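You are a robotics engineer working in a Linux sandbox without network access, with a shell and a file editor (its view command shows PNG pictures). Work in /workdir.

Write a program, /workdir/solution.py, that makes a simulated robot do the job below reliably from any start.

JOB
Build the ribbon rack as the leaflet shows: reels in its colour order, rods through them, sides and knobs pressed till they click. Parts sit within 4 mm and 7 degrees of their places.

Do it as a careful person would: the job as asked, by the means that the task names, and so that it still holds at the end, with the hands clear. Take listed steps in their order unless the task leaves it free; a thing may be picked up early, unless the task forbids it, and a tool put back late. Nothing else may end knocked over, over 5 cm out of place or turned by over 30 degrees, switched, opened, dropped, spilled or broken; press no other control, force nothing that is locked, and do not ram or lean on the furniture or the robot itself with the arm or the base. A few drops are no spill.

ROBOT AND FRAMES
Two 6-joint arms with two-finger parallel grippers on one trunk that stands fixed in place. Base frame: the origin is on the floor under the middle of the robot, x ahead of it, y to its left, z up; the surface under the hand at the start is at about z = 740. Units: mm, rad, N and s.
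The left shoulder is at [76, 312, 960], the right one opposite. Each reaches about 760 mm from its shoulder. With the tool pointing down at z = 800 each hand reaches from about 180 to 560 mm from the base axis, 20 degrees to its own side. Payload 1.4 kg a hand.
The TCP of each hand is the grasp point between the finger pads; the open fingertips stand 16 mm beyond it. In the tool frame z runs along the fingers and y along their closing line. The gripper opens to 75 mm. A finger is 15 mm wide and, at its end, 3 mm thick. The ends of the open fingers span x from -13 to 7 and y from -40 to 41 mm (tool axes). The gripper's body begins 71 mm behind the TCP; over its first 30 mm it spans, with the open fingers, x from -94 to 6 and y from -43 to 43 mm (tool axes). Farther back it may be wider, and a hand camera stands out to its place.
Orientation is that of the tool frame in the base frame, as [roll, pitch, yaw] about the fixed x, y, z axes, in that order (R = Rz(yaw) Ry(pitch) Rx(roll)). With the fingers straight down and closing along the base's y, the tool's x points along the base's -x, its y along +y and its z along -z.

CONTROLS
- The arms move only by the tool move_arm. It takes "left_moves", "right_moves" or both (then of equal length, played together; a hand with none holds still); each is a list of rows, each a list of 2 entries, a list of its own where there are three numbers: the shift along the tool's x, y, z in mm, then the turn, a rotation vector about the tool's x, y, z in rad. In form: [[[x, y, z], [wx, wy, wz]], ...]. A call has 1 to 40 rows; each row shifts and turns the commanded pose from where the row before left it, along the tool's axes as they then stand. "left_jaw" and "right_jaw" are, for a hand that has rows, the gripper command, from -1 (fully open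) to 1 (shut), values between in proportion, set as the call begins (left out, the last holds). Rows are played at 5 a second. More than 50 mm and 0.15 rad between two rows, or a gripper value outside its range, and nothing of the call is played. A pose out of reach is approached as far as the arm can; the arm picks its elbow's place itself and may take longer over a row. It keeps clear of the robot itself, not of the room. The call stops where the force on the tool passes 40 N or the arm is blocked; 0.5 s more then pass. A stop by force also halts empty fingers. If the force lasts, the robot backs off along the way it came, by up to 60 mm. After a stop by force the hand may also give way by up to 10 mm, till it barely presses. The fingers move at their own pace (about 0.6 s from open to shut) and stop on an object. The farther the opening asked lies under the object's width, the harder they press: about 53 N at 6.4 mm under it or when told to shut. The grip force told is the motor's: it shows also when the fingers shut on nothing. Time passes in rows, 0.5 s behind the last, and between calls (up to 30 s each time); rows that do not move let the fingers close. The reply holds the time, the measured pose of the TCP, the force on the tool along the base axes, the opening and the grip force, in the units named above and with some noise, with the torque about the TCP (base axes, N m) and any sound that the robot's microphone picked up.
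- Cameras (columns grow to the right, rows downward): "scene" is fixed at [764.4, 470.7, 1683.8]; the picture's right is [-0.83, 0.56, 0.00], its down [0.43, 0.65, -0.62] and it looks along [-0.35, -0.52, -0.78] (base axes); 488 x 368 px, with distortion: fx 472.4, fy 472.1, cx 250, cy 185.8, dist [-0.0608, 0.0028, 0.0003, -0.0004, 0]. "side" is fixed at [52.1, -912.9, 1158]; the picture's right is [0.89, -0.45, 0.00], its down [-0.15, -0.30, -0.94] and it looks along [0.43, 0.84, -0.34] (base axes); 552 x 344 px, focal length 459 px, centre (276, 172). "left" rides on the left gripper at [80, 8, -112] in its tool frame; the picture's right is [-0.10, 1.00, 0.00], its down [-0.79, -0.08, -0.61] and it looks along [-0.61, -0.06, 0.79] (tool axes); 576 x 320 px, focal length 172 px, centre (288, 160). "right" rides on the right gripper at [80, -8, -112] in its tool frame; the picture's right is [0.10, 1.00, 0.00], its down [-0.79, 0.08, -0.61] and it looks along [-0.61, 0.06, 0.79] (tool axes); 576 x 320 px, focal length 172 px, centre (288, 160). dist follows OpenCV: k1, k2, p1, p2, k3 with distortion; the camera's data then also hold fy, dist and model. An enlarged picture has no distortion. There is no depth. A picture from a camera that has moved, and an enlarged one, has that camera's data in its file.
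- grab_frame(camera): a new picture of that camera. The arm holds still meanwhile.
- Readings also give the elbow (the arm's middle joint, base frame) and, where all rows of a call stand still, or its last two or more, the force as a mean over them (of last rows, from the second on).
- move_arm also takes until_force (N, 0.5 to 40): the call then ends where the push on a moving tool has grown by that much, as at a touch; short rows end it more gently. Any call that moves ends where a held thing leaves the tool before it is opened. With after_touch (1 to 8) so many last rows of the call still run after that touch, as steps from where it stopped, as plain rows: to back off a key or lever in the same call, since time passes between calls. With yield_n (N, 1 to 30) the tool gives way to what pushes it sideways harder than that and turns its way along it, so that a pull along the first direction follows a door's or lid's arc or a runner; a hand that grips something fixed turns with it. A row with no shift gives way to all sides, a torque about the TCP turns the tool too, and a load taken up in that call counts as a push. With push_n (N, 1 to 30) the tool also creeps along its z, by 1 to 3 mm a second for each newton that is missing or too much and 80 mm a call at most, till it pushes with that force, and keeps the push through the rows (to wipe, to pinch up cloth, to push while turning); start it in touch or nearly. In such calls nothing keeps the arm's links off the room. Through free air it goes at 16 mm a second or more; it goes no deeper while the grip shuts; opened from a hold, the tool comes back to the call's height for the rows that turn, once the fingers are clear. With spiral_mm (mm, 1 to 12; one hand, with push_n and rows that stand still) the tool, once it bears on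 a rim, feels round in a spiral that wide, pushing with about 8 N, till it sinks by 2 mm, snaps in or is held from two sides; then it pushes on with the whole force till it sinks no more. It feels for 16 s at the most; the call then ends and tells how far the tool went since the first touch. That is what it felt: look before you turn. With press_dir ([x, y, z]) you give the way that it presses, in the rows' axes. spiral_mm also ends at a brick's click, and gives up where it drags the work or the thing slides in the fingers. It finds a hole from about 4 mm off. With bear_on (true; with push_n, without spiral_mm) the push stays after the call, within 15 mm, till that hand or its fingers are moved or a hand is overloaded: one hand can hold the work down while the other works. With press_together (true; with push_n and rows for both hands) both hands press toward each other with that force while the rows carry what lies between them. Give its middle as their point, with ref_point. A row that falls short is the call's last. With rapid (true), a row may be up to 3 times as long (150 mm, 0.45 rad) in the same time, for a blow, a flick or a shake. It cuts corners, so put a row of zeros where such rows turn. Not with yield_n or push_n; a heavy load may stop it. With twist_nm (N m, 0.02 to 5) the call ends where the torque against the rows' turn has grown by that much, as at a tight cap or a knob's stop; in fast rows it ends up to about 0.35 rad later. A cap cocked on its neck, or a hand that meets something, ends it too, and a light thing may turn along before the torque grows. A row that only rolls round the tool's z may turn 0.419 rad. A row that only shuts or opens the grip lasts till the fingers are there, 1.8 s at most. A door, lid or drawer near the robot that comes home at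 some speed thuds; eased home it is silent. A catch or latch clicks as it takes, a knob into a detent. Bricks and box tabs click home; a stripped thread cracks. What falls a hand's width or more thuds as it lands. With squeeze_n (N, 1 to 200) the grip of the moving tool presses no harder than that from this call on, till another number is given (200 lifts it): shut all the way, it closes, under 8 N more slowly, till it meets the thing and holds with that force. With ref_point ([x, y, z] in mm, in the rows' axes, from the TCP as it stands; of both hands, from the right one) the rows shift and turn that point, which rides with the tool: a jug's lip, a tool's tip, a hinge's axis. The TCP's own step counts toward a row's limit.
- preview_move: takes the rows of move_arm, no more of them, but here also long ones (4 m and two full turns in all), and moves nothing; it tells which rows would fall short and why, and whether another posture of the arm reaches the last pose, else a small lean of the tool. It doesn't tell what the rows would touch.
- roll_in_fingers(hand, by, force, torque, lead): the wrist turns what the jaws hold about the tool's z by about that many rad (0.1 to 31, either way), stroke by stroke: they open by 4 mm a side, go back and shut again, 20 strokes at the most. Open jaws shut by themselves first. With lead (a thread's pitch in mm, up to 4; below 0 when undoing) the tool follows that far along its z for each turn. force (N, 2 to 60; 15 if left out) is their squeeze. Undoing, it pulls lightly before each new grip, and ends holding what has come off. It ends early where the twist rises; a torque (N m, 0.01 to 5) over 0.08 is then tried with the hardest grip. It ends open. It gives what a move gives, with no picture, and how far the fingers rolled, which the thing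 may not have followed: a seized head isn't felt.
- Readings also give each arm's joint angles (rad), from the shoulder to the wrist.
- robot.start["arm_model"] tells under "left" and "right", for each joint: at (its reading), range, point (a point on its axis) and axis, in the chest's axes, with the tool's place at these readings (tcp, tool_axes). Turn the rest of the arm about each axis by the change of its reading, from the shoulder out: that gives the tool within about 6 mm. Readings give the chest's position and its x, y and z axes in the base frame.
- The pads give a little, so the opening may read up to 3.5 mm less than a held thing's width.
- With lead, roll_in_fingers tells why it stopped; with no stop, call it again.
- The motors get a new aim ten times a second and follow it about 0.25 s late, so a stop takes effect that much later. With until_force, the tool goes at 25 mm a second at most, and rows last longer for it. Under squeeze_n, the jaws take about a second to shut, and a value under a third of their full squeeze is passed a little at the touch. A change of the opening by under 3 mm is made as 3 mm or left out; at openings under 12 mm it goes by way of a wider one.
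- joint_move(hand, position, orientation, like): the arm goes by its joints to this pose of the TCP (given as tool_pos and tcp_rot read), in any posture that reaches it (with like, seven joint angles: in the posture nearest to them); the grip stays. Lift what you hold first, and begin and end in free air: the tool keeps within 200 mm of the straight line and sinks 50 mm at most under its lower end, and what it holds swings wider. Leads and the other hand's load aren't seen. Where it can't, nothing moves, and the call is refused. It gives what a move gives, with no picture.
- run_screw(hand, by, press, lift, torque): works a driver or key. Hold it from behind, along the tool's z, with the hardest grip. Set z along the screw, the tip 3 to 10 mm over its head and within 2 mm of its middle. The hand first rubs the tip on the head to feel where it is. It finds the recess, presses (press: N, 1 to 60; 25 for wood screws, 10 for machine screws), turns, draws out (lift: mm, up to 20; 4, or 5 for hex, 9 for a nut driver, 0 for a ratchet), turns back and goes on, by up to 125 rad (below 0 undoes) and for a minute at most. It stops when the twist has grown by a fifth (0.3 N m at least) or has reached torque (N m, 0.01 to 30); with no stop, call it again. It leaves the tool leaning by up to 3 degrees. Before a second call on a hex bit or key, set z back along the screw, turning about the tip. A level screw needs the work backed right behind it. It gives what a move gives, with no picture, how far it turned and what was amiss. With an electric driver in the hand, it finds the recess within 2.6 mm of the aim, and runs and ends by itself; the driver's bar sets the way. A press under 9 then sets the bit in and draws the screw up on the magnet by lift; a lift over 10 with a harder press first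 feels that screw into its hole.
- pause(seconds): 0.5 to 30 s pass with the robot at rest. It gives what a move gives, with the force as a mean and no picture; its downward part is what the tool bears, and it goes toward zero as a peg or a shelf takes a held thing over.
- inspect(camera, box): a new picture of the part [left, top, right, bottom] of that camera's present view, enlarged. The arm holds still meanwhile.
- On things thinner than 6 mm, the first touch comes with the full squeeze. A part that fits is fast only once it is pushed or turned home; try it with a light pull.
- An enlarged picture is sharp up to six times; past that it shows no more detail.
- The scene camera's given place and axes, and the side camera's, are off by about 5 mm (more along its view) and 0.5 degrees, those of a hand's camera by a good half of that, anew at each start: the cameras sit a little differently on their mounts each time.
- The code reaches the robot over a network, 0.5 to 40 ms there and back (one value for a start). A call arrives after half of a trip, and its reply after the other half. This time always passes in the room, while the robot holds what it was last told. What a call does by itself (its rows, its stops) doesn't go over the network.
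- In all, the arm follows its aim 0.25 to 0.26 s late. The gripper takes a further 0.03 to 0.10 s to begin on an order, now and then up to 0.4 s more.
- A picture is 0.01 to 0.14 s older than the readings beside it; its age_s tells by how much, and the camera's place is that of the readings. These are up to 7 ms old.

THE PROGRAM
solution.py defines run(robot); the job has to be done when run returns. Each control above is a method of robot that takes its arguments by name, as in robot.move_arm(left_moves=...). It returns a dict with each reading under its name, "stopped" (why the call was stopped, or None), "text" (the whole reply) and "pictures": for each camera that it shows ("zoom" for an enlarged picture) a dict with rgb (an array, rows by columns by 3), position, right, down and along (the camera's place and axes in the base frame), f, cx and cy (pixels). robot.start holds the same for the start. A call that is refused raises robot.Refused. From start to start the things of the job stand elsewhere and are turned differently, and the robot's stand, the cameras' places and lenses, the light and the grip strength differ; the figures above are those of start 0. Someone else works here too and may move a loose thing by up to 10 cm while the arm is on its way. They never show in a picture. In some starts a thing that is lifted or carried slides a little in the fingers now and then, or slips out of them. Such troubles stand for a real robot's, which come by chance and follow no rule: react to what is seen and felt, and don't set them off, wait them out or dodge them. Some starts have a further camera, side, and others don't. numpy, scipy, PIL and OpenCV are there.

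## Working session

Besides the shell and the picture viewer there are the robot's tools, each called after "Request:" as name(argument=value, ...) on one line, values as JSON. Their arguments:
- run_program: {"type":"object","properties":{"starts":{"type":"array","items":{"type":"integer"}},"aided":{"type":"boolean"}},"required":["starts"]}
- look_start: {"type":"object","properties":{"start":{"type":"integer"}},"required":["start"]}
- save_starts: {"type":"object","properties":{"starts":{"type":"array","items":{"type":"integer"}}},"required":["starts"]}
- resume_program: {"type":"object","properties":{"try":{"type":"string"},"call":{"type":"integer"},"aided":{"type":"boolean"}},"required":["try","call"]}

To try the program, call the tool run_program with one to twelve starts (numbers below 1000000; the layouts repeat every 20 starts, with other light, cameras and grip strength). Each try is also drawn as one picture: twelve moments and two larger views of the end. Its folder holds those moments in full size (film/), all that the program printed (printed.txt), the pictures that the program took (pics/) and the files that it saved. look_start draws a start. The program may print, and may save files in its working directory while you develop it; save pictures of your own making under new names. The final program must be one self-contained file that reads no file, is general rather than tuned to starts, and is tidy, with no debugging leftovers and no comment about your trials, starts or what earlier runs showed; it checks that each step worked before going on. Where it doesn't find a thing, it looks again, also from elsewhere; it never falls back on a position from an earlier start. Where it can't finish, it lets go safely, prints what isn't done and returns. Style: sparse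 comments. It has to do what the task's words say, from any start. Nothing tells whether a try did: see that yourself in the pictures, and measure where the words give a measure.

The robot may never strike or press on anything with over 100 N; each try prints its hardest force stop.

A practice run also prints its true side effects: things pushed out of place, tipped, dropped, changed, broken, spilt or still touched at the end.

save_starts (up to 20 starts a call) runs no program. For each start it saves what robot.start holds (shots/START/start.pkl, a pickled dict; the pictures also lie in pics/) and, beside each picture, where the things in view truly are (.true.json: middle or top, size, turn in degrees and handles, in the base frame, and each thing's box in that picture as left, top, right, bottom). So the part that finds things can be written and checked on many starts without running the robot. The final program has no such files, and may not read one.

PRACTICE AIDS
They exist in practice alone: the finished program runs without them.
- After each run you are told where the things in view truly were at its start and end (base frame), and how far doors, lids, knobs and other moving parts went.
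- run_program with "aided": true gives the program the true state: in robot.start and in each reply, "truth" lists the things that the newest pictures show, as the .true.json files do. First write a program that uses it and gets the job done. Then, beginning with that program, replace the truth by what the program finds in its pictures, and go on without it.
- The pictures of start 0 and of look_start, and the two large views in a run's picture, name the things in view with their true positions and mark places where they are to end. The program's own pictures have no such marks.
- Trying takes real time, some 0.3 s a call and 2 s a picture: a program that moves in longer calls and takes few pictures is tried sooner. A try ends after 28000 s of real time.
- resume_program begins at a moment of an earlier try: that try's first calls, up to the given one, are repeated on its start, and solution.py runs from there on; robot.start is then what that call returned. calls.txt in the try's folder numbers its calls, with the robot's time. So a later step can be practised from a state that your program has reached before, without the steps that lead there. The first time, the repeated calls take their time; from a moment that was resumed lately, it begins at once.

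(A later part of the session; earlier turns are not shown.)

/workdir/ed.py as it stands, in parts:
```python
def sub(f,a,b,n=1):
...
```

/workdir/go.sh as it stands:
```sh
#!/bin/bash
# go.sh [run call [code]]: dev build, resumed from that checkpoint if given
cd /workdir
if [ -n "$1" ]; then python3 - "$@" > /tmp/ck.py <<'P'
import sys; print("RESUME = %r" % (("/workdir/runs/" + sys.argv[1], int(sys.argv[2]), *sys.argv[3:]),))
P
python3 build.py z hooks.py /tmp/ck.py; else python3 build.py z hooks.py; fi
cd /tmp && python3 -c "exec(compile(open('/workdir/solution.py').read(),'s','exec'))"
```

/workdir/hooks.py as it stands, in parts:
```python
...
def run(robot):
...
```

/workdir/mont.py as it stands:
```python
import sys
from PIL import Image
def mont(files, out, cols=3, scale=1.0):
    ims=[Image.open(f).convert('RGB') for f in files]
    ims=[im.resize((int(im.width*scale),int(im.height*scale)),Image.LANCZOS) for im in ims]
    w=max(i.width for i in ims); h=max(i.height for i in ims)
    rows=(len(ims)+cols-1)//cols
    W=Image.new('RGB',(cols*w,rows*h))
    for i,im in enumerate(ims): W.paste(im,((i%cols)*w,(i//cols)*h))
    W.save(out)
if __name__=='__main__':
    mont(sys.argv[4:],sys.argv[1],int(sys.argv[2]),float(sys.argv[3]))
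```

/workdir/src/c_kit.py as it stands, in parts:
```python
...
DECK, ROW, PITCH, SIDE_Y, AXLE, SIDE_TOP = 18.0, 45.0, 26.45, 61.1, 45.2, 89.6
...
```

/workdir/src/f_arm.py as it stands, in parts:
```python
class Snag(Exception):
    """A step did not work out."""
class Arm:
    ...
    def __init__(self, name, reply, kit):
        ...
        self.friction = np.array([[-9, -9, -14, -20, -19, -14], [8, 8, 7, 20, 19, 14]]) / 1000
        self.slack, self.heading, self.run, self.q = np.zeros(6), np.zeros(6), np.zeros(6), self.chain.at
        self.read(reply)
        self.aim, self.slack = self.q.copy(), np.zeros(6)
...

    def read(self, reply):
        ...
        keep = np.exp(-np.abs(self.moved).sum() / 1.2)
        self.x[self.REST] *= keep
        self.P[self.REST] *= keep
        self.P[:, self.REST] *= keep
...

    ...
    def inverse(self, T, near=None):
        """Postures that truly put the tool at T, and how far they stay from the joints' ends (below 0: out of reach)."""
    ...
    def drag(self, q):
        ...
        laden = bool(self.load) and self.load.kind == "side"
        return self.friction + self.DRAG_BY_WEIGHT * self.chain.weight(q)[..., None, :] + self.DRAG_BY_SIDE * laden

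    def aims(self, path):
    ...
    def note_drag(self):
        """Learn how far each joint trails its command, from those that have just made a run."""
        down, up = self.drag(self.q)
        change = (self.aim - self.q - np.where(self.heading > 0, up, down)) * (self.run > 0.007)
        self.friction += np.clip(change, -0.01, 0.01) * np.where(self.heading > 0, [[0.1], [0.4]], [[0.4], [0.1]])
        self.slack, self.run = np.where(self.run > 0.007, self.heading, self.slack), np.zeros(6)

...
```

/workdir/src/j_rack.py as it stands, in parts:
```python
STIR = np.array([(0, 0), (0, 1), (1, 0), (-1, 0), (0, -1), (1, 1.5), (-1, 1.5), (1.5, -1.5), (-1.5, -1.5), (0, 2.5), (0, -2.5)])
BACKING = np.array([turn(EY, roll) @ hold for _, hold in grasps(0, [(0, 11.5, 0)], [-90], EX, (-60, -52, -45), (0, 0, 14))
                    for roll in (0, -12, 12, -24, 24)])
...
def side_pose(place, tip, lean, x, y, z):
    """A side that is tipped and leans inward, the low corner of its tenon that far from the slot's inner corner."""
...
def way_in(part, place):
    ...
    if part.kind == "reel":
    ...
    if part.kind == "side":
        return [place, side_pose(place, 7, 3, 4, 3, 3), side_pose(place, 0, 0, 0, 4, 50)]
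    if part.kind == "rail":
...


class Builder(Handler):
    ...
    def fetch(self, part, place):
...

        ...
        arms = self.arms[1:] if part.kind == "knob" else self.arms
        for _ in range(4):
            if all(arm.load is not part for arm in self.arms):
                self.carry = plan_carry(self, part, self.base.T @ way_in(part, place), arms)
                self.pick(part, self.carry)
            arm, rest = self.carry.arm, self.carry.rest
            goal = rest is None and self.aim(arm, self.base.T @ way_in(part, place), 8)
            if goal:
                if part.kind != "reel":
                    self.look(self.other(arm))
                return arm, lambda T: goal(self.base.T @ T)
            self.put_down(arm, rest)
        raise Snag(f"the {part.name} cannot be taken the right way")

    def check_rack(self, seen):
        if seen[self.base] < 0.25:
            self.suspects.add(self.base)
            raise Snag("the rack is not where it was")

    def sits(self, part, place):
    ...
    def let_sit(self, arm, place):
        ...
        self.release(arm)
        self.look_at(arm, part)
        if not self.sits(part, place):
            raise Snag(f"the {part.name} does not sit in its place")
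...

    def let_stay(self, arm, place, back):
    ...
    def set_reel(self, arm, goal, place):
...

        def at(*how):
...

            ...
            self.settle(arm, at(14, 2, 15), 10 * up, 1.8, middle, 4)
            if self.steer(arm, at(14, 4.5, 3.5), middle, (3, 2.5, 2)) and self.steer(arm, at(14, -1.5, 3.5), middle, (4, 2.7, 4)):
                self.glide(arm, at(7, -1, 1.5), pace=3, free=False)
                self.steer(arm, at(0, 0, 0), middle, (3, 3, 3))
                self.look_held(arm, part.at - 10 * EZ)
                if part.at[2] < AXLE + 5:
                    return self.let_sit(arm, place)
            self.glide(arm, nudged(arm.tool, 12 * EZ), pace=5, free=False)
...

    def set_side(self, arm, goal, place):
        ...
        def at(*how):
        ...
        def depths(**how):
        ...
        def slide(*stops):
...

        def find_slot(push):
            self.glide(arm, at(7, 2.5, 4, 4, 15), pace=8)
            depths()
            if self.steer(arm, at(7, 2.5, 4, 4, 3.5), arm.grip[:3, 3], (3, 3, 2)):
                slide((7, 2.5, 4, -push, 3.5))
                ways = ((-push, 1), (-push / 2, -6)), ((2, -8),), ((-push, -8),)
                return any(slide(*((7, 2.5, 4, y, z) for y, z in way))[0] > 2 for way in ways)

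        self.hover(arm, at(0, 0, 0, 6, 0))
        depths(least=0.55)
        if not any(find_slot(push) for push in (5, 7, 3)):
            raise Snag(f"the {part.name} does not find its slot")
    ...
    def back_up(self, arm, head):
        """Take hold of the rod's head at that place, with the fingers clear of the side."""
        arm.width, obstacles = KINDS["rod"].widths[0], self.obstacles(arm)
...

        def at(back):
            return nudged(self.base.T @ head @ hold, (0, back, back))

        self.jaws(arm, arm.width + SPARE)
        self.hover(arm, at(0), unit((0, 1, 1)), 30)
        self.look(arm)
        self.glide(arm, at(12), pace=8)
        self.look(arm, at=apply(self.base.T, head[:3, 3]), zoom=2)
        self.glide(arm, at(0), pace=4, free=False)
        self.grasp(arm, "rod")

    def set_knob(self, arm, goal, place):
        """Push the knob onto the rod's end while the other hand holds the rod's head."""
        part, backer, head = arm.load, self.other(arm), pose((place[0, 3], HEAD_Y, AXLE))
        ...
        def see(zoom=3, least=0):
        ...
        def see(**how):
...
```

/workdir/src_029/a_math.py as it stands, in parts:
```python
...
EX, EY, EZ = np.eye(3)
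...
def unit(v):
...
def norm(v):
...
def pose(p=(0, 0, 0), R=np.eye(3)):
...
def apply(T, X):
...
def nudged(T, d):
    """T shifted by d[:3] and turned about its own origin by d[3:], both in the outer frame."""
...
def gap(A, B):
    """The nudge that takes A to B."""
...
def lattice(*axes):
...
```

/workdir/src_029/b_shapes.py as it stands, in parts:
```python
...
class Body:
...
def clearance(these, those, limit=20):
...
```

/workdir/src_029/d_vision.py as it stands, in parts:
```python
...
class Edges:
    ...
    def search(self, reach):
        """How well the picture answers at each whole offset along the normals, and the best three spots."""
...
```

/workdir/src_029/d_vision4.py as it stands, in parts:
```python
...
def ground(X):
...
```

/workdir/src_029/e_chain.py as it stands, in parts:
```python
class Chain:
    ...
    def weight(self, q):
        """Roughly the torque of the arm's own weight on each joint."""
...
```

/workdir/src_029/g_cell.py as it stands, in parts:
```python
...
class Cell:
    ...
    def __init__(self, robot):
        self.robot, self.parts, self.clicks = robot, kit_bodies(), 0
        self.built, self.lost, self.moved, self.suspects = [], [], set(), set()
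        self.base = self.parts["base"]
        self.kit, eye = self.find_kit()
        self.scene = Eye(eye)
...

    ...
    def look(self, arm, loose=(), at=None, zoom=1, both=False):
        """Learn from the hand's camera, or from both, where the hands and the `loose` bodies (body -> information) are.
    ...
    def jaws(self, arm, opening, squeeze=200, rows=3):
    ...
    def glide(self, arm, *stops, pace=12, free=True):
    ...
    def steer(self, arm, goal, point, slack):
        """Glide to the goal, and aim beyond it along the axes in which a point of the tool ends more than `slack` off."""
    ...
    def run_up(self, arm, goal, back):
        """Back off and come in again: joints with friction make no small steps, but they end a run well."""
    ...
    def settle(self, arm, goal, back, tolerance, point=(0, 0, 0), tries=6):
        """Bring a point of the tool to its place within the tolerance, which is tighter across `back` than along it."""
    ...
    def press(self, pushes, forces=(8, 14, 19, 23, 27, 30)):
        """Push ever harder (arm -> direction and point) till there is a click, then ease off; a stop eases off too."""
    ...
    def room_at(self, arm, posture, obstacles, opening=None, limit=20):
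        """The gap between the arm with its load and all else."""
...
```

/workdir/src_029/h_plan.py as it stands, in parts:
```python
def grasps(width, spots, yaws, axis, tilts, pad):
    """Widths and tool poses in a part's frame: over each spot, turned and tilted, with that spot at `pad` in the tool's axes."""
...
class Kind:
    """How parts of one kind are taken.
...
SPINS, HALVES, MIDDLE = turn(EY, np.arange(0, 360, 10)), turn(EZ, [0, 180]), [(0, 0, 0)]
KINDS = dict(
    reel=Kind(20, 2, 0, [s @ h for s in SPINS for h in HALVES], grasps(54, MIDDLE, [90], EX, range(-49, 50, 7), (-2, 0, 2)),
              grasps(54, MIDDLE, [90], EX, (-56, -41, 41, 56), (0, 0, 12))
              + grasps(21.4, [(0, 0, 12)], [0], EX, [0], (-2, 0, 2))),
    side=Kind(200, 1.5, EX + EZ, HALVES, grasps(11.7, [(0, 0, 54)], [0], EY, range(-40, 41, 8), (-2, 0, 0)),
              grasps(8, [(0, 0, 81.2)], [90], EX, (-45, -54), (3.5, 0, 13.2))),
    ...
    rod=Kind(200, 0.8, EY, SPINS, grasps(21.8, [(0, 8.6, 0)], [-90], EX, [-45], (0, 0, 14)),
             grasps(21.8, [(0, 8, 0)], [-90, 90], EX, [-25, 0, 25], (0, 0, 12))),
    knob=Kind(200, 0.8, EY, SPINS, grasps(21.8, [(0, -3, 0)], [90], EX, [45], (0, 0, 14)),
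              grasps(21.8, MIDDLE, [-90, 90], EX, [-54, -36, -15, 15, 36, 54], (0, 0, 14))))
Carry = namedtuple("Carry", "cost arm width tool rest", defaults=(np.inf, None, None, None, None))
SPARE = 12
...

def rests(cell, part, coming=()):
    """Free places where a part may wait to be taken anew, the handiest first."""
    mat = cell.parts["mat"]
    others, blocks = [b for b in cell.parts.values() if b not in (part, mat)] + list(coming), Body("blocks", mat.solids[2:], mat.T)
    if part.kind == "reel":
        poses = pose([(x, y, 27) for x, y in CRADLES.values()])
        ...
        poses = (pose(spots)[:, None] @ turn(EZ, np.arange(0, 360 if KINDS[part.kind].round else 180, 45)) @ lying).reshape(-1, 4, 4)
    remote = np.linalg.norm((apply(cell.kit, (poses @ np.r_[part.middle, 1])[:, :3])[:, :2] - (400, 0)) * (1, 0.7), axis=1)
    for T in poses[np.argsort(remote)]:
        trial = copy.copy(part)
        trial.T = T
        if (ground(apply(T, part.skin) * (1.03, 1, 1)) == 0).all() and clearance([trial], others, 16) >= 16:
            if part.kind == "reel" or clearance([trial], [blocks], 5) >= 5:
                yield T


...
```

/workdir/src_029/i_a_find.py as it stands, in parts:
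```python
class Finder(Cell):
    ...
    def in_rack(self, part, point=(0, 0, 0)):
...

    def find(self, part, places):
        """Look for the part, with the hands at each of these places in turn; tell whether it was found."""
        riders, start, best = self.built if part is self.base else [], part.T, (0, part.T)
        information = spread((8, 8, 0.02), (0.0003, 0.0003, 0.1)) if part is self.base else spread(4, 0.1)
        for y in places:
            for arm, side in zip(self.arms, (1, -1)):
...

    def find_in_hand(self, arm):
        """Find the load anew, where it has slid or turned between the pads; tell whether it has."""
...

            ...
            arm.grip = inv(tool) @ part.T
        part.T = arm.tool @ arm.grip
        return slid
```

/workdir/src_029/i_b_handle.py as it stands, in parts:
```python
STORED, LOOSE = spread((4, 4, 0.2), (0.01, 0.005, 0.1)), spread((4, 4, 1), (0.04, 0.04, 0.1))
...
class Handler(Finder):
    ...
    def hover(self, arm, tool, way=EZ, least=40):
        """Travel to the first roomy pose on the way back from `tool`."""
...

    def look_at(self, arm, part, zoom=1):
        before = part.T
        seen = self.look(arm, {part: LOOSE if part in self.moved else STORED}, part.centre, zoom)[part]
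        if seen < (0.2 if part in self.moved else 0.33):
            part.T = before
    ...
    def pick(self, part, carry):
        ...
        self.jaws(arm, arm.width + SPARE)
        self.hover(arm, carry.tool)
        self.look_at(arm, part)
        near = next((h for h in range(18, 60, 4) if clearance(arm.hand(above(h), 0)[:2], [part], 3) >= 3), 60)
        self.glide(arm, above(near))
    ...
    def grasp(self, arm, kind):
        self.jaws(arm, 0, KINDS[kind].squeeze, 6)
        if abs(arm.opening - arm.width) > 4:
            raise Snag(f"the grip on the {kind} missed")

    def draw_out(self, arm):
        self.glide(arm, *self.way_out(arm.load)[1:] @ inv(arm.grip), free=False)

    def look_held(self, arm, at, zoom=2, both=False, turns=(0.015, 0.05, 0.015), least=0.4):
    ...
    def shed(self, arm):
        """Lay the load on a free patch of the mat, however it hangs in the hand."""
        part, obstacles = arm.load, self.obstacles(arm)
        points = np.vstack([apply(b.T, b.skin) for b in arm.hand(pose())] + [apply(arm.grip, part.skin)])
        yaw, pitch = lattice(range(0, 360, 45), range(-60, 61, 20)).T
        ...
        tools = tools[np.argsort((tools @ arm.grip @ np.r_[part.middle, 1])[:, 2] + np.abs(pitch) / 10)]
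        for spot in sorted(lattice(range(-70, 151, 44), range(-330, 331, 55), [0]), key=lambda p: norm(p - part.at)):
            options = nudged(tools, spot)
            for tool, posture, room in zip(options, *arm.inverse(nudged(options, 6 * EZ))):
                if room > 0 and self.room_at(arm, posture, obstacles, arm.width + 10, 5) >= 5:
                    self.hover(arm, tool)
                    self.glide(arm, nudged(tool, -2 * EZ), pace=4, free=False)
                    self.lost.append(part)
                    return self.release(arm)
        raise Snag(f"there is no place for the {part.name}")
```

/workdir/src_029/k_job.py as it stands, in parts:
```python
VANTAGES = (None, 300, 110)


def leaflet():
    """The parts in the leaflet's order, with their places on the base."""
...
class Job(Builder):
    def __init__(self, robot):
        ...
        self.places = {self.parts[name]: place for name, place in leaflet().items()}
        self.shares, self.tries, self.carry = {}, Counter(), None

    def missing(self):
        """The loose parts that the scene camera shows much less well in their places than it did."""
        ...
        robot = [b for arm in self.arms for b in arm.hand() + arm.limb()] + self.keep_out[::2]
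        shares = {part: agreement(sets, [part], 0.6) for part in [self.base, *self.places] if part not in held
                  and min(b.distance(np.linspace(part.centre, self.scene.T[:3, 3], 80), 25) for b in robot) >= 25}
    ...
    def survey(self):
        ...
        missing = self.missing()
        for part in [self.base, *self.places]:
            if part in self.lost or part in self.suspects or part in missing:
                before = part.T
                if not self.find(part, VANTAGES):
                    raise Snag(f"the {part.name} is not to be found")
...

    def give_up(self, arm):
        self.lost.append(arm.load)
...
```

```bash
cd /workdir && sed -n 28,75p runs/029_start58/log.txt | cut -c1-150; echo; sed -n 78,122p runs/029_start64/log.txt | cut -c1-150
```

```text
    #50 look r p13 ag 0.72 d2.2 b0.60 | 0.54 [ -91.4 -344.9   36.3] r [-179.2    0.4    0.1] slip -0.3
    #50 t93 find_in_hand right
      refit 0.49 [ -89.6 -345.7   36.0] [-179.3    0.4   -0.7] 2 views
      refit 0.67 [ -90.4 -346.3   38.2] [177.9  -1.8   1.8] 2 views
    slid p14 ag 0.24 None
    #55 look r p15 ag 0.73 d0.8 b0.60 | 0.60 [ -91.2 -346.0   38.2] r [177.9  -1.6   1.6] slip 0.2
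    glide x1 miss [ 0.7 -0.9  0.9] [-0.3 -0.1  0.1]
    #57 look r p16 ag 0.78 d0.7 b0.60 | 0.84 [ -89.9 -345.7   17.9] r [-179.8   -0.5   -0.4] slip 0.4
    glide x1 miss [-1.3  0.1  4.0] [0.2 0.1 0.0]
    #59 look r p17 ag 0.82 d1.2 b0.60 | 0.91 [ -92.2 -346.0    7.1] r [-179.4   -0.2    0.1] slip 0.6
    glide x1 miss [0.7 0.9 0.9] [-0.3 -0.2  0.1]
    #62 look r p18 ag 0.80 d1.4 b0.60 | 0.88 [ -90.1 -345.9    5.9] r [179.9  -0.5  -1.1]
CHECKPOINT ready call 62
#62 t103 install pink reel
  #63 t103 pick pink reel left cost 3.9 w54 z[-0.0 -0.2 -1.0] rest None
    #67 look l p19 ag 0.76 d2.8 b0.91 | 0.79 [-45.1 234.8  27.0] r [-0.1 -0.2]
    glide x1 miss [-0.5 -0.6 -0.7] [-0.1  0.4  0.2]
    #69 look l p20 ag 0.81 d1.2 b0.82 | 0.80 [-44.9 234.7  27.0] r [-0.6 -0.1]
    glide x1 miss [-0.2  0.3  0.2] [ 0.0  0.3 -0.1]
    jaws l 53.6
    #72 look l p21 ag 0.76 d0.5 b0.72 | 0.75 [-46.7 234.3  27.2] r [-1.2 -0.5] slip -0.5
    glide x1 miss [-0.4  0.3 -1.2] [-0.1 -0.2  0.1]
  #73 t129 set_reel left
    #75 look l p22 ag 0.82 d4.1 b0.90 | 0.65 [ 43.0 -24.3  87.1] r [-13.4  -0.1] slip 0.1
    glide x1 miss [-1.8  1.9 -3.1] [0.5 0.7 0.1]
    #77 look l p23 ag 0.83 d0.7 b0.92 | 0.70 [ 43.6 -31.6  59.8] r [-13.6   0.3] slip 0.0
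    settle x1 miss [-1.6  0.3 -1.1] [-0.0  0.4  0.1]
    glide x1 miss [-0.7  1.2 -0.9] [0.4 0.2 0.1]
    steer x1 miss [-0.7  1.2 -0.9] [0.4 0.2 0.1]
    glide x1 miss [ 1.6 -2.8  1.4] [-0.6 -0.2 -0.0]
    glide x1 miss [ 1.1 -3.7  3.2] [-0.7 -0.4 -0.1]
    steer x2 miss [ 1.1 -1.7  3.2] [-0.7 -0.4 -0.1]
    glide x1 miss [ 1.7 -2.0  1.7] [-0.1 -0.1  0.1]
    glide x1 miss [ 1.1 -1.0  2.1] [-0.1 -0.3  0.1]
    steer x1 miss [ 1.1 -1.0  2.1] [-0.1 -0.3  0.1]
    #84 look l p24 ag 0.85 d0.7 b0.96 | 0.77 [ 45.9 -39.3  47.7] r [-0.2  0.2] slip -0.1
    SNAG the left hand cannot get there
CHECKPOINT before recover call 85
#85 t150 recover
#90 t155 install pink reel
CHECKPOINT pink reel call 91
#91 t155 install purple reel
  #92 t155 pick purple reel right cost 2.5 w54 z[ 0.0  0.2 -1.0] rest None
    #96 look r p25 ag 0.88 d0.6 b0.98 | 0.90 [ -45.1 -163.9   27.0] r [0.1 0.4]
    glide x1 miss [ 0.6  1.1 -0.5] [-0.1 -0.0  0.1]
    #98 look r p26 ag 0.89 d0.2 b0.97 | 0.87 [ -45.0 -164.1   27.0] r [0.2 0.1]
    glide x1 miss [-0.1  0.6 -0.5] [ 0.1  0.2 -0.1]
    jaws r 53.6

    steer x1 miss [ 0.6 -1.9  2.2] [ 0.0 -0.1  0.0]
    glide x1 miss [ 0.3 -1.1  0.5] [-0.4  0.0  0.1]
    glide x1 miss [ 0.4 -0.7  1.7] [-0.1  0.1  0.2]
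    steer x1 miss [ 0.4 -0.7  1.7] [-0.1  0.1  0.2]
    #100 look r p29 ag 0.91 d1.1 b0.97 | 0.74 [ 44.9 -12.9  46.2] r [-0.2 -0.1] slip -0.0
    glide x1 miss [-0.3 -0.5  1.2] [ 0.1  0.1 -0.0]
    #103 look r p30 ag 0.86 d0.6 b0.91 | 0.87 [ 44.5 -12.1  45.4] r [-0.1  0.4]
CHECKPOINT purple reel call 103
#103 t182 install blue reel
  #104 t182 pick blue reel right cost 4.0 w54 z[-0.0 -0.4 -0.9] rest None
    #108 look r p31 ag 0.82 d1.3 b0.60 | 0.89 [ 115.3 -235.2   27.0] r [-0.1  0.4]
    glide x1 miss [-0.2 -0.5  1.7] [ 0.0 -0.2 -0.1]
    #110 look r p32 ag 0.84 d0.5 b0.60 | 0.87 [ 115.2 -235.2   26.9] r [-0.6  0.2]
    glide x1 miss [-1.8 -0.7 -5.4] [ 0.1  0.6 -0.1]
    jaws r 53.6
    #113 look r p33 ag 0.83 d0.2 b0.60 | 0.85 [ 114.5 -234.9   27.7] r [-1.6 -0.4] slip -0.9
    glide x1 miss [2.7 0.3 2.0] [-0.0 -0.4  0.0]
  #114 t205 set_reel right
    TRUTH blue reel off by [ -0.2  -5.5 -16.9] at [43.5 23.0 85.0] yaw -60.0 tilt 91
    #117 look r p34 ag 0.71 d1.7 b0.93 | 0.21 [ 43.3  27.8 100.1] r [-13.6  -0.1] slip -0.5 err [  0.8  -5.0 -15.1]
    #117 t216 find_in_hand right
      refit 0.08 [ 43.8  29.4 101.3] [-13.3  -0.0] 2 views
      refit 0.83 [44.0 24.2 86.9] [-1.0  1.0] 2 views
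    slid p35 ag 0.08 [3.0 1.3 0.5]
    TRUTH blue reel off by [3.0 1.3 1.5] at [45.5 24.0 87.0] yaw -42.0 tilt 91
    #122 look r p36 ag 0.77 d1.3 b0.92 | 0.46 [44.0 23.0 86.4] r [-0.7  0.9] slip -0.3 err [2.2 0.6 0.6]
    glide x1 miss [2.9 1.4 5.5] [ 0.9 -0.9 -0.1]
    #124 look r p37 ag 0.90 d2.5 b0.95 | 0.84 [46.1 19.3 67.1] r [-13.1   0.0] slip -0.3
    SNAG the right hand cannot get there
CHECKPOINT before recover call 124
#124 t222 recover
#128 t227 install blue reel
  #129 t227 set_reel right
    #131 look r p38 ag 0.81 d0.9 b0.91 | 0.77 [43.7 28.3 98.5] r [-14.4   0.1] slip 0.2
    glide x1 miss [ 0.2  0.0 -2.3] [-0.4  0.1 -0.1]
    #133 look r p39 ag 0.90 d0.3 b0.93 | 0.88 [44.9 19.0 60.1] r [-14.4  -0.1] slip -0.0
    glide x1 miss [0.3 1.8 1.1] [ 0.1 -0.1 -0.0]
    steer x1 miss [0.3 1.8 1.1] [ 0.1 -0.1 -0.0]
    glide x1 miss [-0.0 -0.0  4.2] [-0.2 -0.1 -0.1]
    glide x1 miss [ 0.6 -0.1  5.5] [-0.2 -0.1 -0.1]
    steer x2 miss [ 0.6 -0.1  2.5] [-0.2 -0.1 -0.1]
    glide x1 miss [-0.8 -0.7  0.3] [-0.4  0.4 -0.0]
    glide x1 miss [0.7 0.2 1.1] [-0.1 -0.0 -0.1]
    steer x1 miss [0.7 0.2 1.1] [-0.1 -0.0 -0.1]
    #139 look r p40 ag 0.92 d0.6 b0.98 | 0.84 [45.7 13.7 46.5] r [-0.0 -0.3] slip -0.1
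```

```bash
cd /workdir && cat t21.py; cat ed.py; cat build.py
```

```text
from devlib import *
import multiprocessing as mp
np.set_printoptions(suppress=True, linewidth=200, precision=2, floatmode='fixed')
class R: pass
def one(s):
    r=R(); r.start=pickle.load(open(f'shots/{s}/start.pkl','rb')); c=Job(r); P=c.parts
    out=[]; t=time.time(); rail=P['rail']; coming=[]
    for part, place in c.places.items():
        if part is not rail:
            coming.append(copy.copy(part)); coming[-1].T = c.base.T @ place
    def show(k): return '>(%d,%d,%d)>'%(*k.rest[:2,3],np.degrees(np.arctan2(k.rest[1,0],k.rest[0,0]))) if k.rest is not None else ''
    try:
        k=plan_carry(c,rail,c.base.T@way_in(rail,c.places[rail]),c.arms,coming); out.append('pre:%s%.0f%s'%(k.arm.name[0],k.cost,show(k)))
        if k.rest is not None: rail.T=k.rest
    except Snag: out.append('pre:NONE')
    for p,T in c.places.items():
        o=p.name.replace(' reel','').replace('left ','l').replace('right ','r')+':'
        for _ in range(3):
            try: k=plan_carry(c,p,c.base.T@way_in(p,T),c.arms[1:] if p.kind=='knob' else c.arms)
            except Snag: o+='NONE'; break
            o+=k.arm.name[0]+'%.0f'%k.cost+show(k)
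            if k.rest is None: break
            p.T=k.rest
        p.T=c.base.T@T; out.append(o)
    return '%d %s %.0fs '%(s,c.kit[:2,3].round(),time.time()-t)+' '.join(out)
with mp.Pool(4) as pool:
    for o in pool.imap(one,[int(a) for a in sys.argv[1:]]): print(o,flush=True)
def sub(f,a,b,n=1):
    f='/workdir/'+f; s=open(f).read(); assert s.count(a)==n,(f,a,s.count(a)); open(f,'w').write(s.replace(a,b))
import sys, glob
upto = sys.argv[1]; extra = sys.argv[2:]
parts = [open(f).read().strip('\n') for f in sorted(glob.glob('/workdir/src/*.py')) if f.split('/')[-1][0] <= upto]
parts += [open(f).read().strip('\n') for f in extra]
open('/workdir/solution.py', 'w').write('\n\n\n'.join(parts) + '\n')
```

```bash
cd /workdir && cat > e1.py <<'P'
from ed import sub
# drag: slow + local part
sub('src/f_arm.py', '''        self.slack, self.heading, self.run, self.q = np.zeros(6), np.zeros(6), np.zeros(6), self.chain.at
''', '''        self.stiction = np.zeros((2, 6))
        self.slack, self.heading, self.run, self.q = np.zeros(6), np.zeros(6), np.zeros(6), self.chain.at
''')
sub('src/f_arm.py', '''        self.x[self.REST] *= keep
''', '''        self.stiction *= keep
        self.x[self.REST] *= keep
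''')
sub('src/f_arm.py', '''        return self.friction + self.DRAG_BY_WEIGHT * self.chain.weight(q)[..., None, :] + self.DRAG_BY_SIDE * laden
''', '''        return self.friction + self.stiction + self.DRAG_BY_WEIGHT * self.chain.weight(q)[..., None, :] + self.DRAG_BY_SIDE * laden
''')
sub('src/f_arm.py', '''        """Learn how far each joint trails its command, from those that have just made a run."""''',
'''        """Learn how far each joint trails its command, for good and for the moment, from those that have just made a run."""''')
sub('src/f_arm.py', '''        self.friction += np.clip(change, -0.01, 0.01) * np.where(self.heading > 0, [[0.1], [0.4]], [[0.4], [0.1]])
''', '''        change = np.clip(change, -0.01, 0.01) * np.where(self.heading > 0, [[0.4], [1]], [[1], [0.4]])
        self.friction += 0.08 * change
        self.stiction += 0.35 * change
''')
# grasps
sub('src/h_plan.py', '''             grasps(21.8, [(0, 8, 0)], [-90, 90], EX, [-25, 0, 25], (0, 0, 12))),
    knob=Kind(200, 0.8, EY, SPINS, grasps(21.8, [(0, -3, 0)], [90], EX, [45], (0, 0, 14)),''',
'''             grasps(21.8, [(0, 8, 0)], [-90, 90], EX, [-25, 0, 25], (0, 0, 12))
             + grasps(9.9, np.outer((-35, -75), EY), [-90, 90], EX, [0, 30, -30], (0, 0, 14.5))),
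    knob=Kind(200, 0.8, EY, SPINS, grasps(21.8, [(0, -2.3, 1.3)], [90], EX, [45], (0, 0, 14)),''')
# rests
sub('src/h_plan.py', '''def rests(cell, part, coming=()):''', '''def handiest(cell, spots):
    """The order of these places by how easily both arms reach them."""
    return np.argsort(np.linalg.norm((apply(cell.kit, spots)[:, :2] - (400, 0)) * (1, 0.7), axis=1))


def stands_free(cell, part, T, coming=()):
    """Whether the part would leave room for a hand at that pose."""
    mat, trial = cell.parts["mat"], copy.copy(part)
    trial.T = T
    others = [b for b in cell.parts.values() if b not in (part, mat, *cell.lost)] + list(coming)
    return ((ground(apply(T, part.skin) * (1.03, 1, 1)) == 0).all()
            and clearance([trial], others, 16) >= 16 and clearance([trial], [cell.base], 42) >= 42)


def rests(cell, part, coming=()):''')
sub('src/h_plan.py', '''    mat = cell.parts["mat"]
    others, blocks = [b for b in cell.parts.values() if b not in (part, mat)] + list(coming), Body("blocks", mat.solids[2:], mat.T)
''', '''    trial, blocks = copy.copy(part), Body("blocks", cell.parts["mat"].solids[2:], pose())
''')
sub('src/h_plan.py', '''    remote = np.linalg.norm((apply(cell.kit, (poses @ np.r_[part.middle, 1])[:, :3])[:, :2] - (400, 0)) * (1, 0.7), axis=1)
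    for T in poses[np.argsort(remote)]:
        trial = copy.copy(part)
        trial.T = T
        if (ground(apply(T, part.skin) * (1.03, 1, 1)) == 0).all() and clearance([trial], others, 16) >= 16:
            if part.kind == "reel" or clearance([trial], [blocks], 5) >= 5:
                yield T
''', '''    for trial.T in poses[handiest(cell, (poses @ np.r_[part.middle, 1])[:, :3])]:
        if stands_free(cell, part, trial.T, coming) and (part.kind == "reel" or clearance([trial], [blocks], 5) >= 5):
            yield trial.T
''')
P
python3 e1.py && python3 t21.py 0 2 4 7 8 11 13 14 17 18 2>&1 | cut -c1-260
```

```text
0 [ 403.00 -145.00] 59s pre:r1 pink:r2 purple:r1 blue:r1 teal:l4 red:r1 orange:r2 yellow:r8 green:r1 lside:l2 rside:r1 lrod:l6 rrod:r9>(0,270,135)>l5 rknob:r8>(35,152,-90)>r5 lknob:l9>(0,191,-45)>r5 rail:r1
2 [ 338.00 -202.00] 72s pre:r1 pink:r1 purple:r1 blue:r1 teal:r2 red:r1 orange:r1 yellow:r4 green:r1 lside:l3 rside:r1 lrod:l8>(115,394,0)>l5 rrod:r9>(34,309,135)>l5 rknob:r11>(35,152,-90)>r7 lknob:r10>(70,191,-90)>r6 rail:r1
4 [443.00 -79.00] 70s pre:r7 pink:r4 purple:r3 blue:r4 teal:l5 red:r2 orange:r4 yellow:l8>(-45,165,0)>r4 green:r2 lside:l2 rside:r1 lrod:l5 rrod:r9>(0,270,135)>l5 rknob:r6 lknob:l9>(-90,191,-45)>r5 rail:r7
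7 [353.00 -94.00] 67s pre:r1 pink:r2 purple:r1 blue:r1 teal:l4 red:r1 orange:l3 yellow:l5 green:r2 lside:l1 rside:r1 lrod:l8>(150,317,0)>l5 rrod:r11>(0,270,135)>l5 rknob:r7 lknob:l9>(35,152,-90)>r5 rail:r1
8 [ 452.00 -143.00] 86s pre:r8>(-90,-345,0)> pink:r3 purple:r2 blue:r5 teal:l8>(-45,235,0)>r4 red:r3 orange:r2 yellow:l7>(-45,165,0)>r2 green:r1 lside:l3 rside:r1 lrod:l5 rrod:r9>(0,270,135)>l5 rknob:r8>(0,152,-90)>r5 lknob:l9>(-90,191,-45)>r5 rail:r3
11 [ 343.00 -128.00] 72s pre:r1 pink:r2 purple:r1 blue:r1 teal:r3 red:r1 orange:r3 yellow:r5 green:r2 lside:l1 rside:r1 lrod:l8>(0,270,135)>l5 rrod:r11>(0,270,135)>l5 rknob:r8>(70,152,-90)>r5 lknob:r8>(70,152,-90)>r5 rail:r1
13 [ 400.00 -129.00] 81s pre:r1 pink:r2 purple:r1 blue:r2 teal:l4 red:r1 orange:r3 yellow:l5>(-45,165,0)>r2 green:r1 lside:l2 rside:r1 lrod:l6 rrod:r9>(0,270,135)>l5 rknob:r8>(35,152,-90)>r5 lknob:l9>(0,191,-45)>r5 rail:r1
14 [ 343.00 -190.00] 67s pre:r1 pink:r1 purple:r1 blue:r1 teal:r2 red:r1 orange:r1 yellow:r4 green:r1 lside:l3 rside:r1 lrod:l8>(0,270,135)>l5 rrod:r9>(0,270,135)>l5 rknob:r10>(70,152,-90)>r6 lknob:r9>(70,191,-90)>r5 rail:r1
17 [ 503.00 -148.00] 41s pre:r12>(-90,-345,0)> pink:r4 purple:r6 blue:r10>(-45,-165,0)>r6 teal:r14>(-45,-165,0)>r8 red:r7 orange:r3 yellow:l8>(-45,165,0)>r3 green:r1 lside:l4 rside:r2 lrod:l5 rrod:r9>(-95,267,89)>l5 rknob:r8>(-90,152,-90)>r5 lknob:l9>(-90,267,
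18 [397.00 -43.00] 28s pre:r5 pink:r4 purple:r2 blue:r3 teal:l4 red:r1 orange:l2 yellow:l3 green:r3 lside:l1 rside:r1 lrod:l9>(-90,279,0)>l5 rrod:r14>(-15,267,89)>l6 rknob:r6 lknob:l8>(0,191,-90)>r5 rail:r4
```

```bash
cd /workdir && cat > e2.py <<'P'
from ed import sub
H, R, K, F = 'src/i_b_handle.py', 'src/j_rack.py', 'src/k_job.py', 'src/i_a_find.py'
sub(H, '''    def look_at(self, arm, part, zoom=1):
        before = part.T
        seen = self.look(arm, {part: LOOSE if part in self.moved else STORED}, part.centre, zoom)[part]
        if seen < (0.2 if part in self.moved else 0.33):''', '''    def look_at(self, arm, part, zoom=1, least=0.3):
        before = part.T
        if self.look(arm, {part: LOOSE if part in self.moved else STORED}, part.centre, zoom)[part] < least:''')
sub(H, '''        self.jaws(arm, 0, KINDS[kind].squeeze, 6)
        if abs''', '''        self.jaws(arm, 0, KINDS[kind].squeeze, 6)
        if arm.opening > arm.width + 4:
            self.jaws(arm, arm.width + SPARE)
            self.run_up(arm, nudged(arm.tool, 2 * EZ), 10 * EZ)
            self.jaws(arm, 0, KINDS[kind].squeeze, 6)
        if abs''')
sub(H, '''        part.T = arm.tool @ arm.grip
        return seen
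''', '''        part.T = arm.tool @ arm.grip
        if (np.linalg.norm(gap(before, arm.grip).reshape(2, 3), axis=1) > (9, 0.17)).any():
            raise Snag(f"the {part.name} has shifted in the hand")
        return seen
''')
sub(H, '''        for spot in sorted(lattice(range(-70, 151, 44), range(-330, 331, 55), [0]), key=lambda p: norm(p - part.at)):
            options = nudged(tools, spot)
            for tool, posture, room in zip(options, *arm.inverse(nudged(options, 6 * EZ))):
                if room > 0 and self.room_at(arm, posture, obstacles, arm.width + 10, 5) >= 5:
                    self.hover(arm, tool)
                    self.glide(arm, nudged(tool, -2 * EZ), pace=4, free=False)
                    self.lost.append(part)
                    return self.release(arm)
''', '''        spots = lattice(range(-80, 151, 33), range(-360, 361, 40), [0])
        for spot in spots[handiest(self, spots)]:
            if not stands_free(self, part, nudged(tools[0], spot) @ arm.grip):
                continue
            options = nudged(tools, spot)
            for tool, posture, room in zip(options, *arm.inverse(nudged(options, 2 * EZ))):
                if room > 0 and stands_free(self, part, tool @ arm.grip) and self.room_at(arm, posture, obstacles, arm.width + 10, 12) >= 12:
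                    self.hover(arm, tool)
                    self.glide(arm, nudged(tool, -2 * EZ), pace=4, free=False)
                    self.lost.append(part)
                    self.release(arm)
                    return self.survey()
''')
sub(H, '''        part, obstacles = arm.load, self.obstacles(arm)
        points''', '''        part, mat = arm.load, self.parts["mat"]
        obstacles = [b for b in self.obstacles(arm) if b is not mat] + [Body("blocks", mat.solids[2:], mat.T)]
        points''')
# survey moves to the Finder
s = open('/workdir/' + K).read()
a, b = s.index('    def missing(self):'), s.index('    def give_up(self, arm):')
block = s[a:b]; open('/workdir/' + K, 'w').write((s[:a] + s[b:]).replace('VANTAGES = (None, 300, 110)\n\n\n', ''))
block = block.replace('for part in [self.base, *self.places] if part not in held', 'for part in self.things if part not in held').replace('for part in [self.base, *self.places]:', 'for part in self.things:').replace('self.find(part, VANTAGES)', 'self.find(part)')
sub(F, '    def find_in_hand(self, arm):', block + '    def find_in_hand(self, arm):')
sub(F, '''    def find(self, part, places):
        """Look for the part, with the hands at each of these places in turn; tell whether it was found."""''', '''    def find(self, part):
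        """Look for the part from one pair of places after another; tell whether it was found."""''')
sub(F, 'for y in places:', 'for y in (None, 300, 110):')
sub(K, 'self.shares, self.tries, self.carry = {}, Counter(), None', 'self.tries, self.carry = Counter(), None')
sub('src/g_cell.py', '''        self.built, self.lost, self.moved, self.suspects = [], [], set(), set()
        self.base = self.parts["base"]
''', '''        self.built, self.lost, self.moved, self.suspects, self.shares = [], [], set(), set(), {}
        self.base, self.things = self.parts["base"], list(self.parts.values())[1:]
''')
# reels
sub(R, '''        self.look_at(arm, part)
        if not self.sits''', '''        self.look_at(arm, part, least=0.42)
        if not self.sits''')
sub(R, '''            if self.steer(arm, at(14, 4.5, 3.5), middle, (3, 2.5, 2)) and self.steer(arm, at(14, -1.5, 3.5), middle, (4, 2.7, 4)):
                self.glide(arm, at(7, -1, 1.5), pace=3, free=False)
                self.steer(arm, at(0, 0, 0), middle, (3, 3, 3))
                self.look_held(arm, part.at - 10 * EZ)
                if part.at[2] < AXLE + 5:
''', '''            if self.steer(arm, at(14, 4.5, 3.5), middle, (3, 2.5, 2)) and self.steer(arm, at(14, -1.5, 3), middle, (4, 2.7, 4)):
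                self.glide(arm, at(14, -1, -0.5), at(7, -1.2, -0.5), pace=3, free=False)
                self.steer(arm, at(0, 0, 0), middle, (3, 3, 3))
                self.look_held(arm, part.at - 10 * EZ)
                if part.at[2] + 14 * abs(part.T[2, 1]) < AXLE + 5:
''')
# sides
sub(R, 'side_pose(place, 7, 3, 4, 3, 3)', 'side_pose(place, 7, 4, 4, 3, 3)')
sub(R, '''        def find_slot(push):
            self.glide(arm, at(7, 2.5, 4, 4, 15), pace=8)
            depths()
            if self.steer(arm, at(7, 2.5, 4, 4, 3.5), arm.grip[:3, 3], (3, 3, 2)):
                slide((7, 2.5, 4, -push, 3.5))
                ways = ((-push, 1), (-push / 2, -6)), ((2, -8),), ((-push, -8),)
                return any(slide(*((7, 2.5, 4, y, z) for y, z in way))[0] > 2 for way in ways)
''', '''        def find_slot(lean, push):
            self.glide(arm, at(7, lean, 4, 4, 15), pace=8)
            depths()
            if self.steer(arm, at(7, lean, 4, 4, 3), arm.grip[:3, 3], (3, 3, 2)):
                slide((7, lean, 4, -push, 3))
                ways = ((-push, 1), (-push / 2, -6)), ((4, -7),), ((-push, -8),)
                return any(slide(*((7, lean, 4, y, z) for y, z in way))[0] > 2 for way in ways)
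''')
sub(R, 'if not any(find_slot(push) for push in (5, 7, 3)):', 'if not any(find_slot(*how) for how in ((4.3, 4), (6, 5), (2.5, 6))):')
# knobs
sub(R, 'grasps(0, [(0, 11.5, 0)], [-90]', 'grasps(0, [(0, 13, -2)], [-90]')
sub(R, '''        """Take hold of the rod's head at that place, with the fingers clear of the side."""''', '''        """Push the rod's head home to that place and take hold of it, with the fingers clear of the side."""''')
sub(R, '''        def at(back):
            return nudged(self.base.T @ head @ hold, (0, back, back))

        self.jaws(arm, arm.width + SPARE)
        self.hover(arm, at(0), unit((0, 1, 1)), 30)
        self.look(arm)
        self.glide(arm, at(12), pace=8)
        self.look(arm, at=apply(self.base.T, head[:3, 3]), zoom=2)
        self.glide(arm, at(0), pace=4, free=False)
''', '''        def at(back):
            return self.base.T @ head @ pose(back * EY) @ hold

        self.jaws(arm, 3)
        self.hover(arm, at(24), unit((0, 1, 1)), 20)
        self.look(arm)
        self.glide(arm, at(24), pace=8)
        self.look(arm, at=apply(self.base.T, head[:3, 3]), zoom=2)
        self.glide(arm, at(7.5), pace=3, free=False)
        self.jaws(arm, arm.width + SPARE)
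        self.look(arm, at=apply(self.base.T, head[:3, 3]), zoom=2)
        self.glide(arm, at(0), pace=3, free=False)
''')
sub(R, '''        for _ in range(3):
            see()
            self.settle(arm, at(20), -10 * EY, 0.7, arm.grip[:3, 3])
            for y in (10, 0):
                see()
                self.glide(arm, at(y), pace=3, free=False)
            way = self.base.T[:3, 1]
            if self.press({arm: (way, part.at), backer: (-way, apply(self.base.T, head[:3, 3]))}):
                self.let_stay(arm, place, (0, -40, 25))
                return self.release(backer, (0, 40, 25))
            self.glide(arm, at(24), pace=4, free=False)
        raise Snag(f"the {part.name} does not click")
''', '''        for _ in range(4):
            see()
            self.settle(arm, at(20), -10 * EY, 0.7, arm.grip[:3, 3])
            see()
            self.steer(arm, at(11), arm.grip[:3, 3], (1.8, 4, 1.8))
            see()
            if norm((self.in_rack(part) - place[:3, 3])[::2]) < 2.6:
                break
            self.glide(arm, at(24), pace=4, free=False)
        else:
            raise Snag(f"the {part.name} does not find its rod")
        self.glide(arm, at(0), pace=3, free=False)
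        way = self.base.T[:3, 1]
        if not self.press({arm: (way, part.at), backer: (-way, apply(self.base.T, head[:3, 3]))}):
            raise Snag(f"the {part.name} does not click")
        self.let_stay(arm, place, (0, -40, 25))
        self.release(backer, (0, 40, 25))
''')
sub(K, 'tries=7', 'tries=9')
P
python3 e2.py && grep -h " look [lr] " runs/029_*/log.txt | head -0; python3 - <<'P'
import re, glob, collections
# agreement of look_at looks (loose part not held) per kind
import numpy as np
out = collections.defaultdict(list)
for f in sorted(glob.glob('/workdir/runs/029_*/log.txt')):
    step = ''
    for l in open(f):
        m = re.search(r't\d+ (install|pick|put_down|set_\w+) ?(\w+ \w+|rail)?', l)
        if m:
            step = m[1]
            if m[1] in ('install', 'pick'): name = m[2].split()[-1] if 'rail' not in m[2] else 'rail'
        m = re.search(r' look [lr] .*?\| ([\d.]+) ', l)
        if m and 'slip' not in l and step: out[step, name].append(float(m[1]))
for k, v in sorted(out.items()): print(k, len(v), np.sort(v)[:8])
P
```

```text
('pick', 'knob') 82 [0.56 0.6  0.6  0.63 0.64 0.64 0.65 0.67]
('pick', 'rail') 31 [0.07 0.49 0.52 0.57 0.57 0.58 0.61 0.61]
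('pick', 'reel') 210 [0.59 0.59 0.6  0.61 0.64 0.65 0.65 0.65]
('pick', 'rod') 80 [0.41 0.42 0.45 0.5  0.52 0.53 0.53 0.54]
('pick', 'side') 54 [0.34 0.41 0.42 0.44 0.45 0.46 0.48 0.5 ]
('put_down', 'knob') 17 [0.66 0.68 0.73 0.74 0.76 0.77 0.78 0.78]
('put_down', 'rail') 6 [0.57 0.7  0.87 0.88 0.95 0.97]
('put_down', 'reel') 8 [0.72 0.72 0.79 0.85 0.85 0.9  0.92 0.94]
('put_down', 'rod') 18 [0.41 0.46 0.55 0.58 0.59 0.6  0.62 0.73]
('put_down', 'side') 4 [0.58 0.69 0.7  0.77]
('set_rail', 'rail') 9 [0.6  0.67 0.69 0.72 0.72 0.76 0.78 0.85]
('set_reel', 'reel') 95 [0.24 0.27 0.48 0.6  0.62 0.64 0.66 0.67]
```

```bash
cd /workdir && grep -n -A4 "pick .* side" runs/029_*/log.txt | grep " look " | grep -E "\| 0\.(3|4[0-5])" | cut -c1-170; cat ov.sh
```

```text
runs/029_start55/log.txt-321-    #350 look r p100 ag 0.68 d0.5 b0.60 | 0.41 [  35.1 -375.4   12.5] r [-0.4 -0.1  0.1]
runs/029_start59/log.txt-255-    #264 look l p79 ag 0.60 d0.4 b0.60 | 0.42 [ 35.0 375.3  12.5] r [ 0.1 -0.0 -0.0]
runs/029_start64/log.txt-277-    #295 look l p87 ag 0.62 d0.5 b0.60 | 0.44 [ 34.9 375.2  12.5] r [ 0.1 -0.0  0.1]
runs/029_start66/log.txt-285-    #301 look l p88 ag 0.62 d1.4 b0.83 | 0.45 [ 33.7 375.1  12.5] r [-0.1 -0.0 -0.4]
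runs/029_start66/log.txt-287-    #303 look l p89 ag 0.56 d0.5 b0.60 | 0.34 [ 35.1 374.2  12.5] r [-0.7 -0.0  0.1]
#!/bin/bash
# ov.sh RUN cols scale pic...
r=$1; c=$2; s=$3; shift 3; python3 /workdir/mont.py /workdir/v/a.png $c $s $(for p in "$@"; do echo /workdir/runs/$r/ov/$p.jpg; done)
```

```bash
cd /workdir && ./ov.sh 029_start66 2 0.7 088 089
```

```text
(no output)
```

View /workdir/v/a.png

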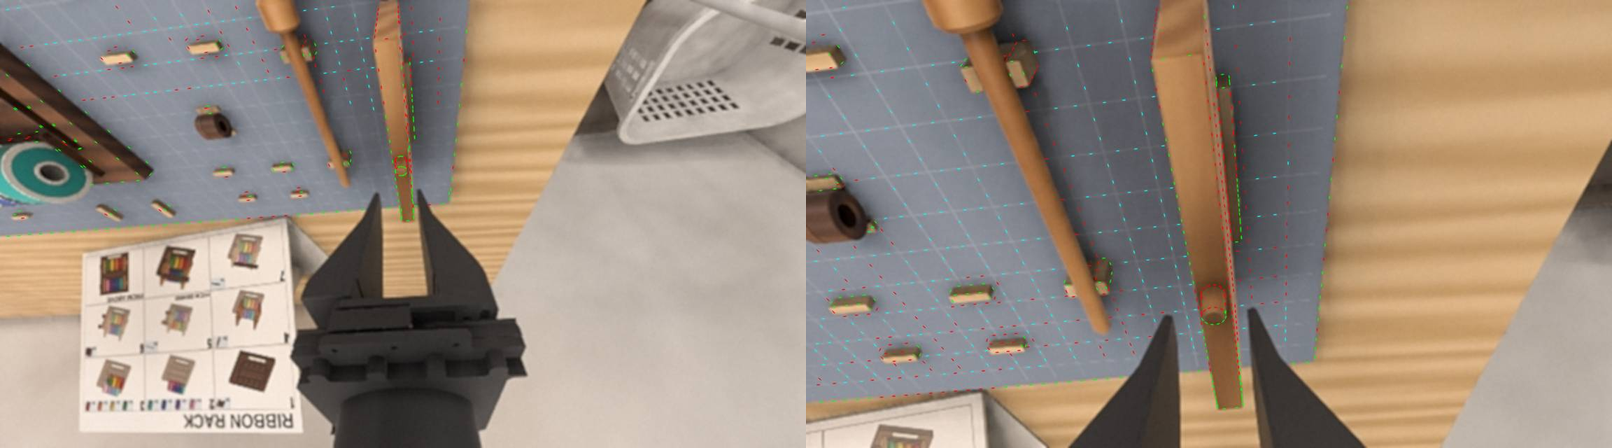

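```bash
cd /workdir && cat > e3.py <<'P'
from ed import sub
H = 'src/i_b_handle.py'
sub(H, 'def look_at(self, arm, part, zoom=1, least=0.3):', 'def look_at(self, arm, part, zoom=1, least=0.2):')
sub(H, '''        self.hover(arm, carry.tool)
        self.look_at(arm, part)
''', '''        self.hover(arm, carry.tool)
        self.look_at(arm, part, least=0.2 if part in self.moved else 0.33)
''')
P
python3 e3.py && python3 t24.py && ./go.sh && cp -r src src_030
```

```text
left rod True 1
right rod True 8
right knob True 9
left knob True 15
rail True 16
pink reel True 19
purple reel True 21
blue reel True 23
teal reel True 24
red reel True 26
orange reel True 28
yellow reel True 30
green reel True 33
left side True 33
right side True 34
shed [ 19.0 160.1  11.0] 39
shed [-14.0 200.1  47.6] 41
shed [ -14.1 -160.0   40.8] 42
```

```bash
cd /workdir && cat > e4.py <<'P'
from ed import sub
H = 'src/i_b_handle.py'
sub(H, '''        for spot in spots[handiest(self, spots)]:
            if not stands_free(self, part, nudged(tools[0], spot) @ arm.grip):
                continue
            options = nudged(tools, spot)
''', '''        for choice, spot in itertools.product(np.split(tools, (8, 24)), spots[handiest(self, spots)]):
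            options = nudged(choice, spot)
''')
P
python3 e4.py && python3 t24.py | tail -3 && ./go.sh && rm -rf src_030 && cp -r src src_030
```

```text
shed [ 18.9 240.0  12.6] 37
shed [ 19.0 320.0  35.6] 39
shed [-80.0 280.0  16.9] 41
```

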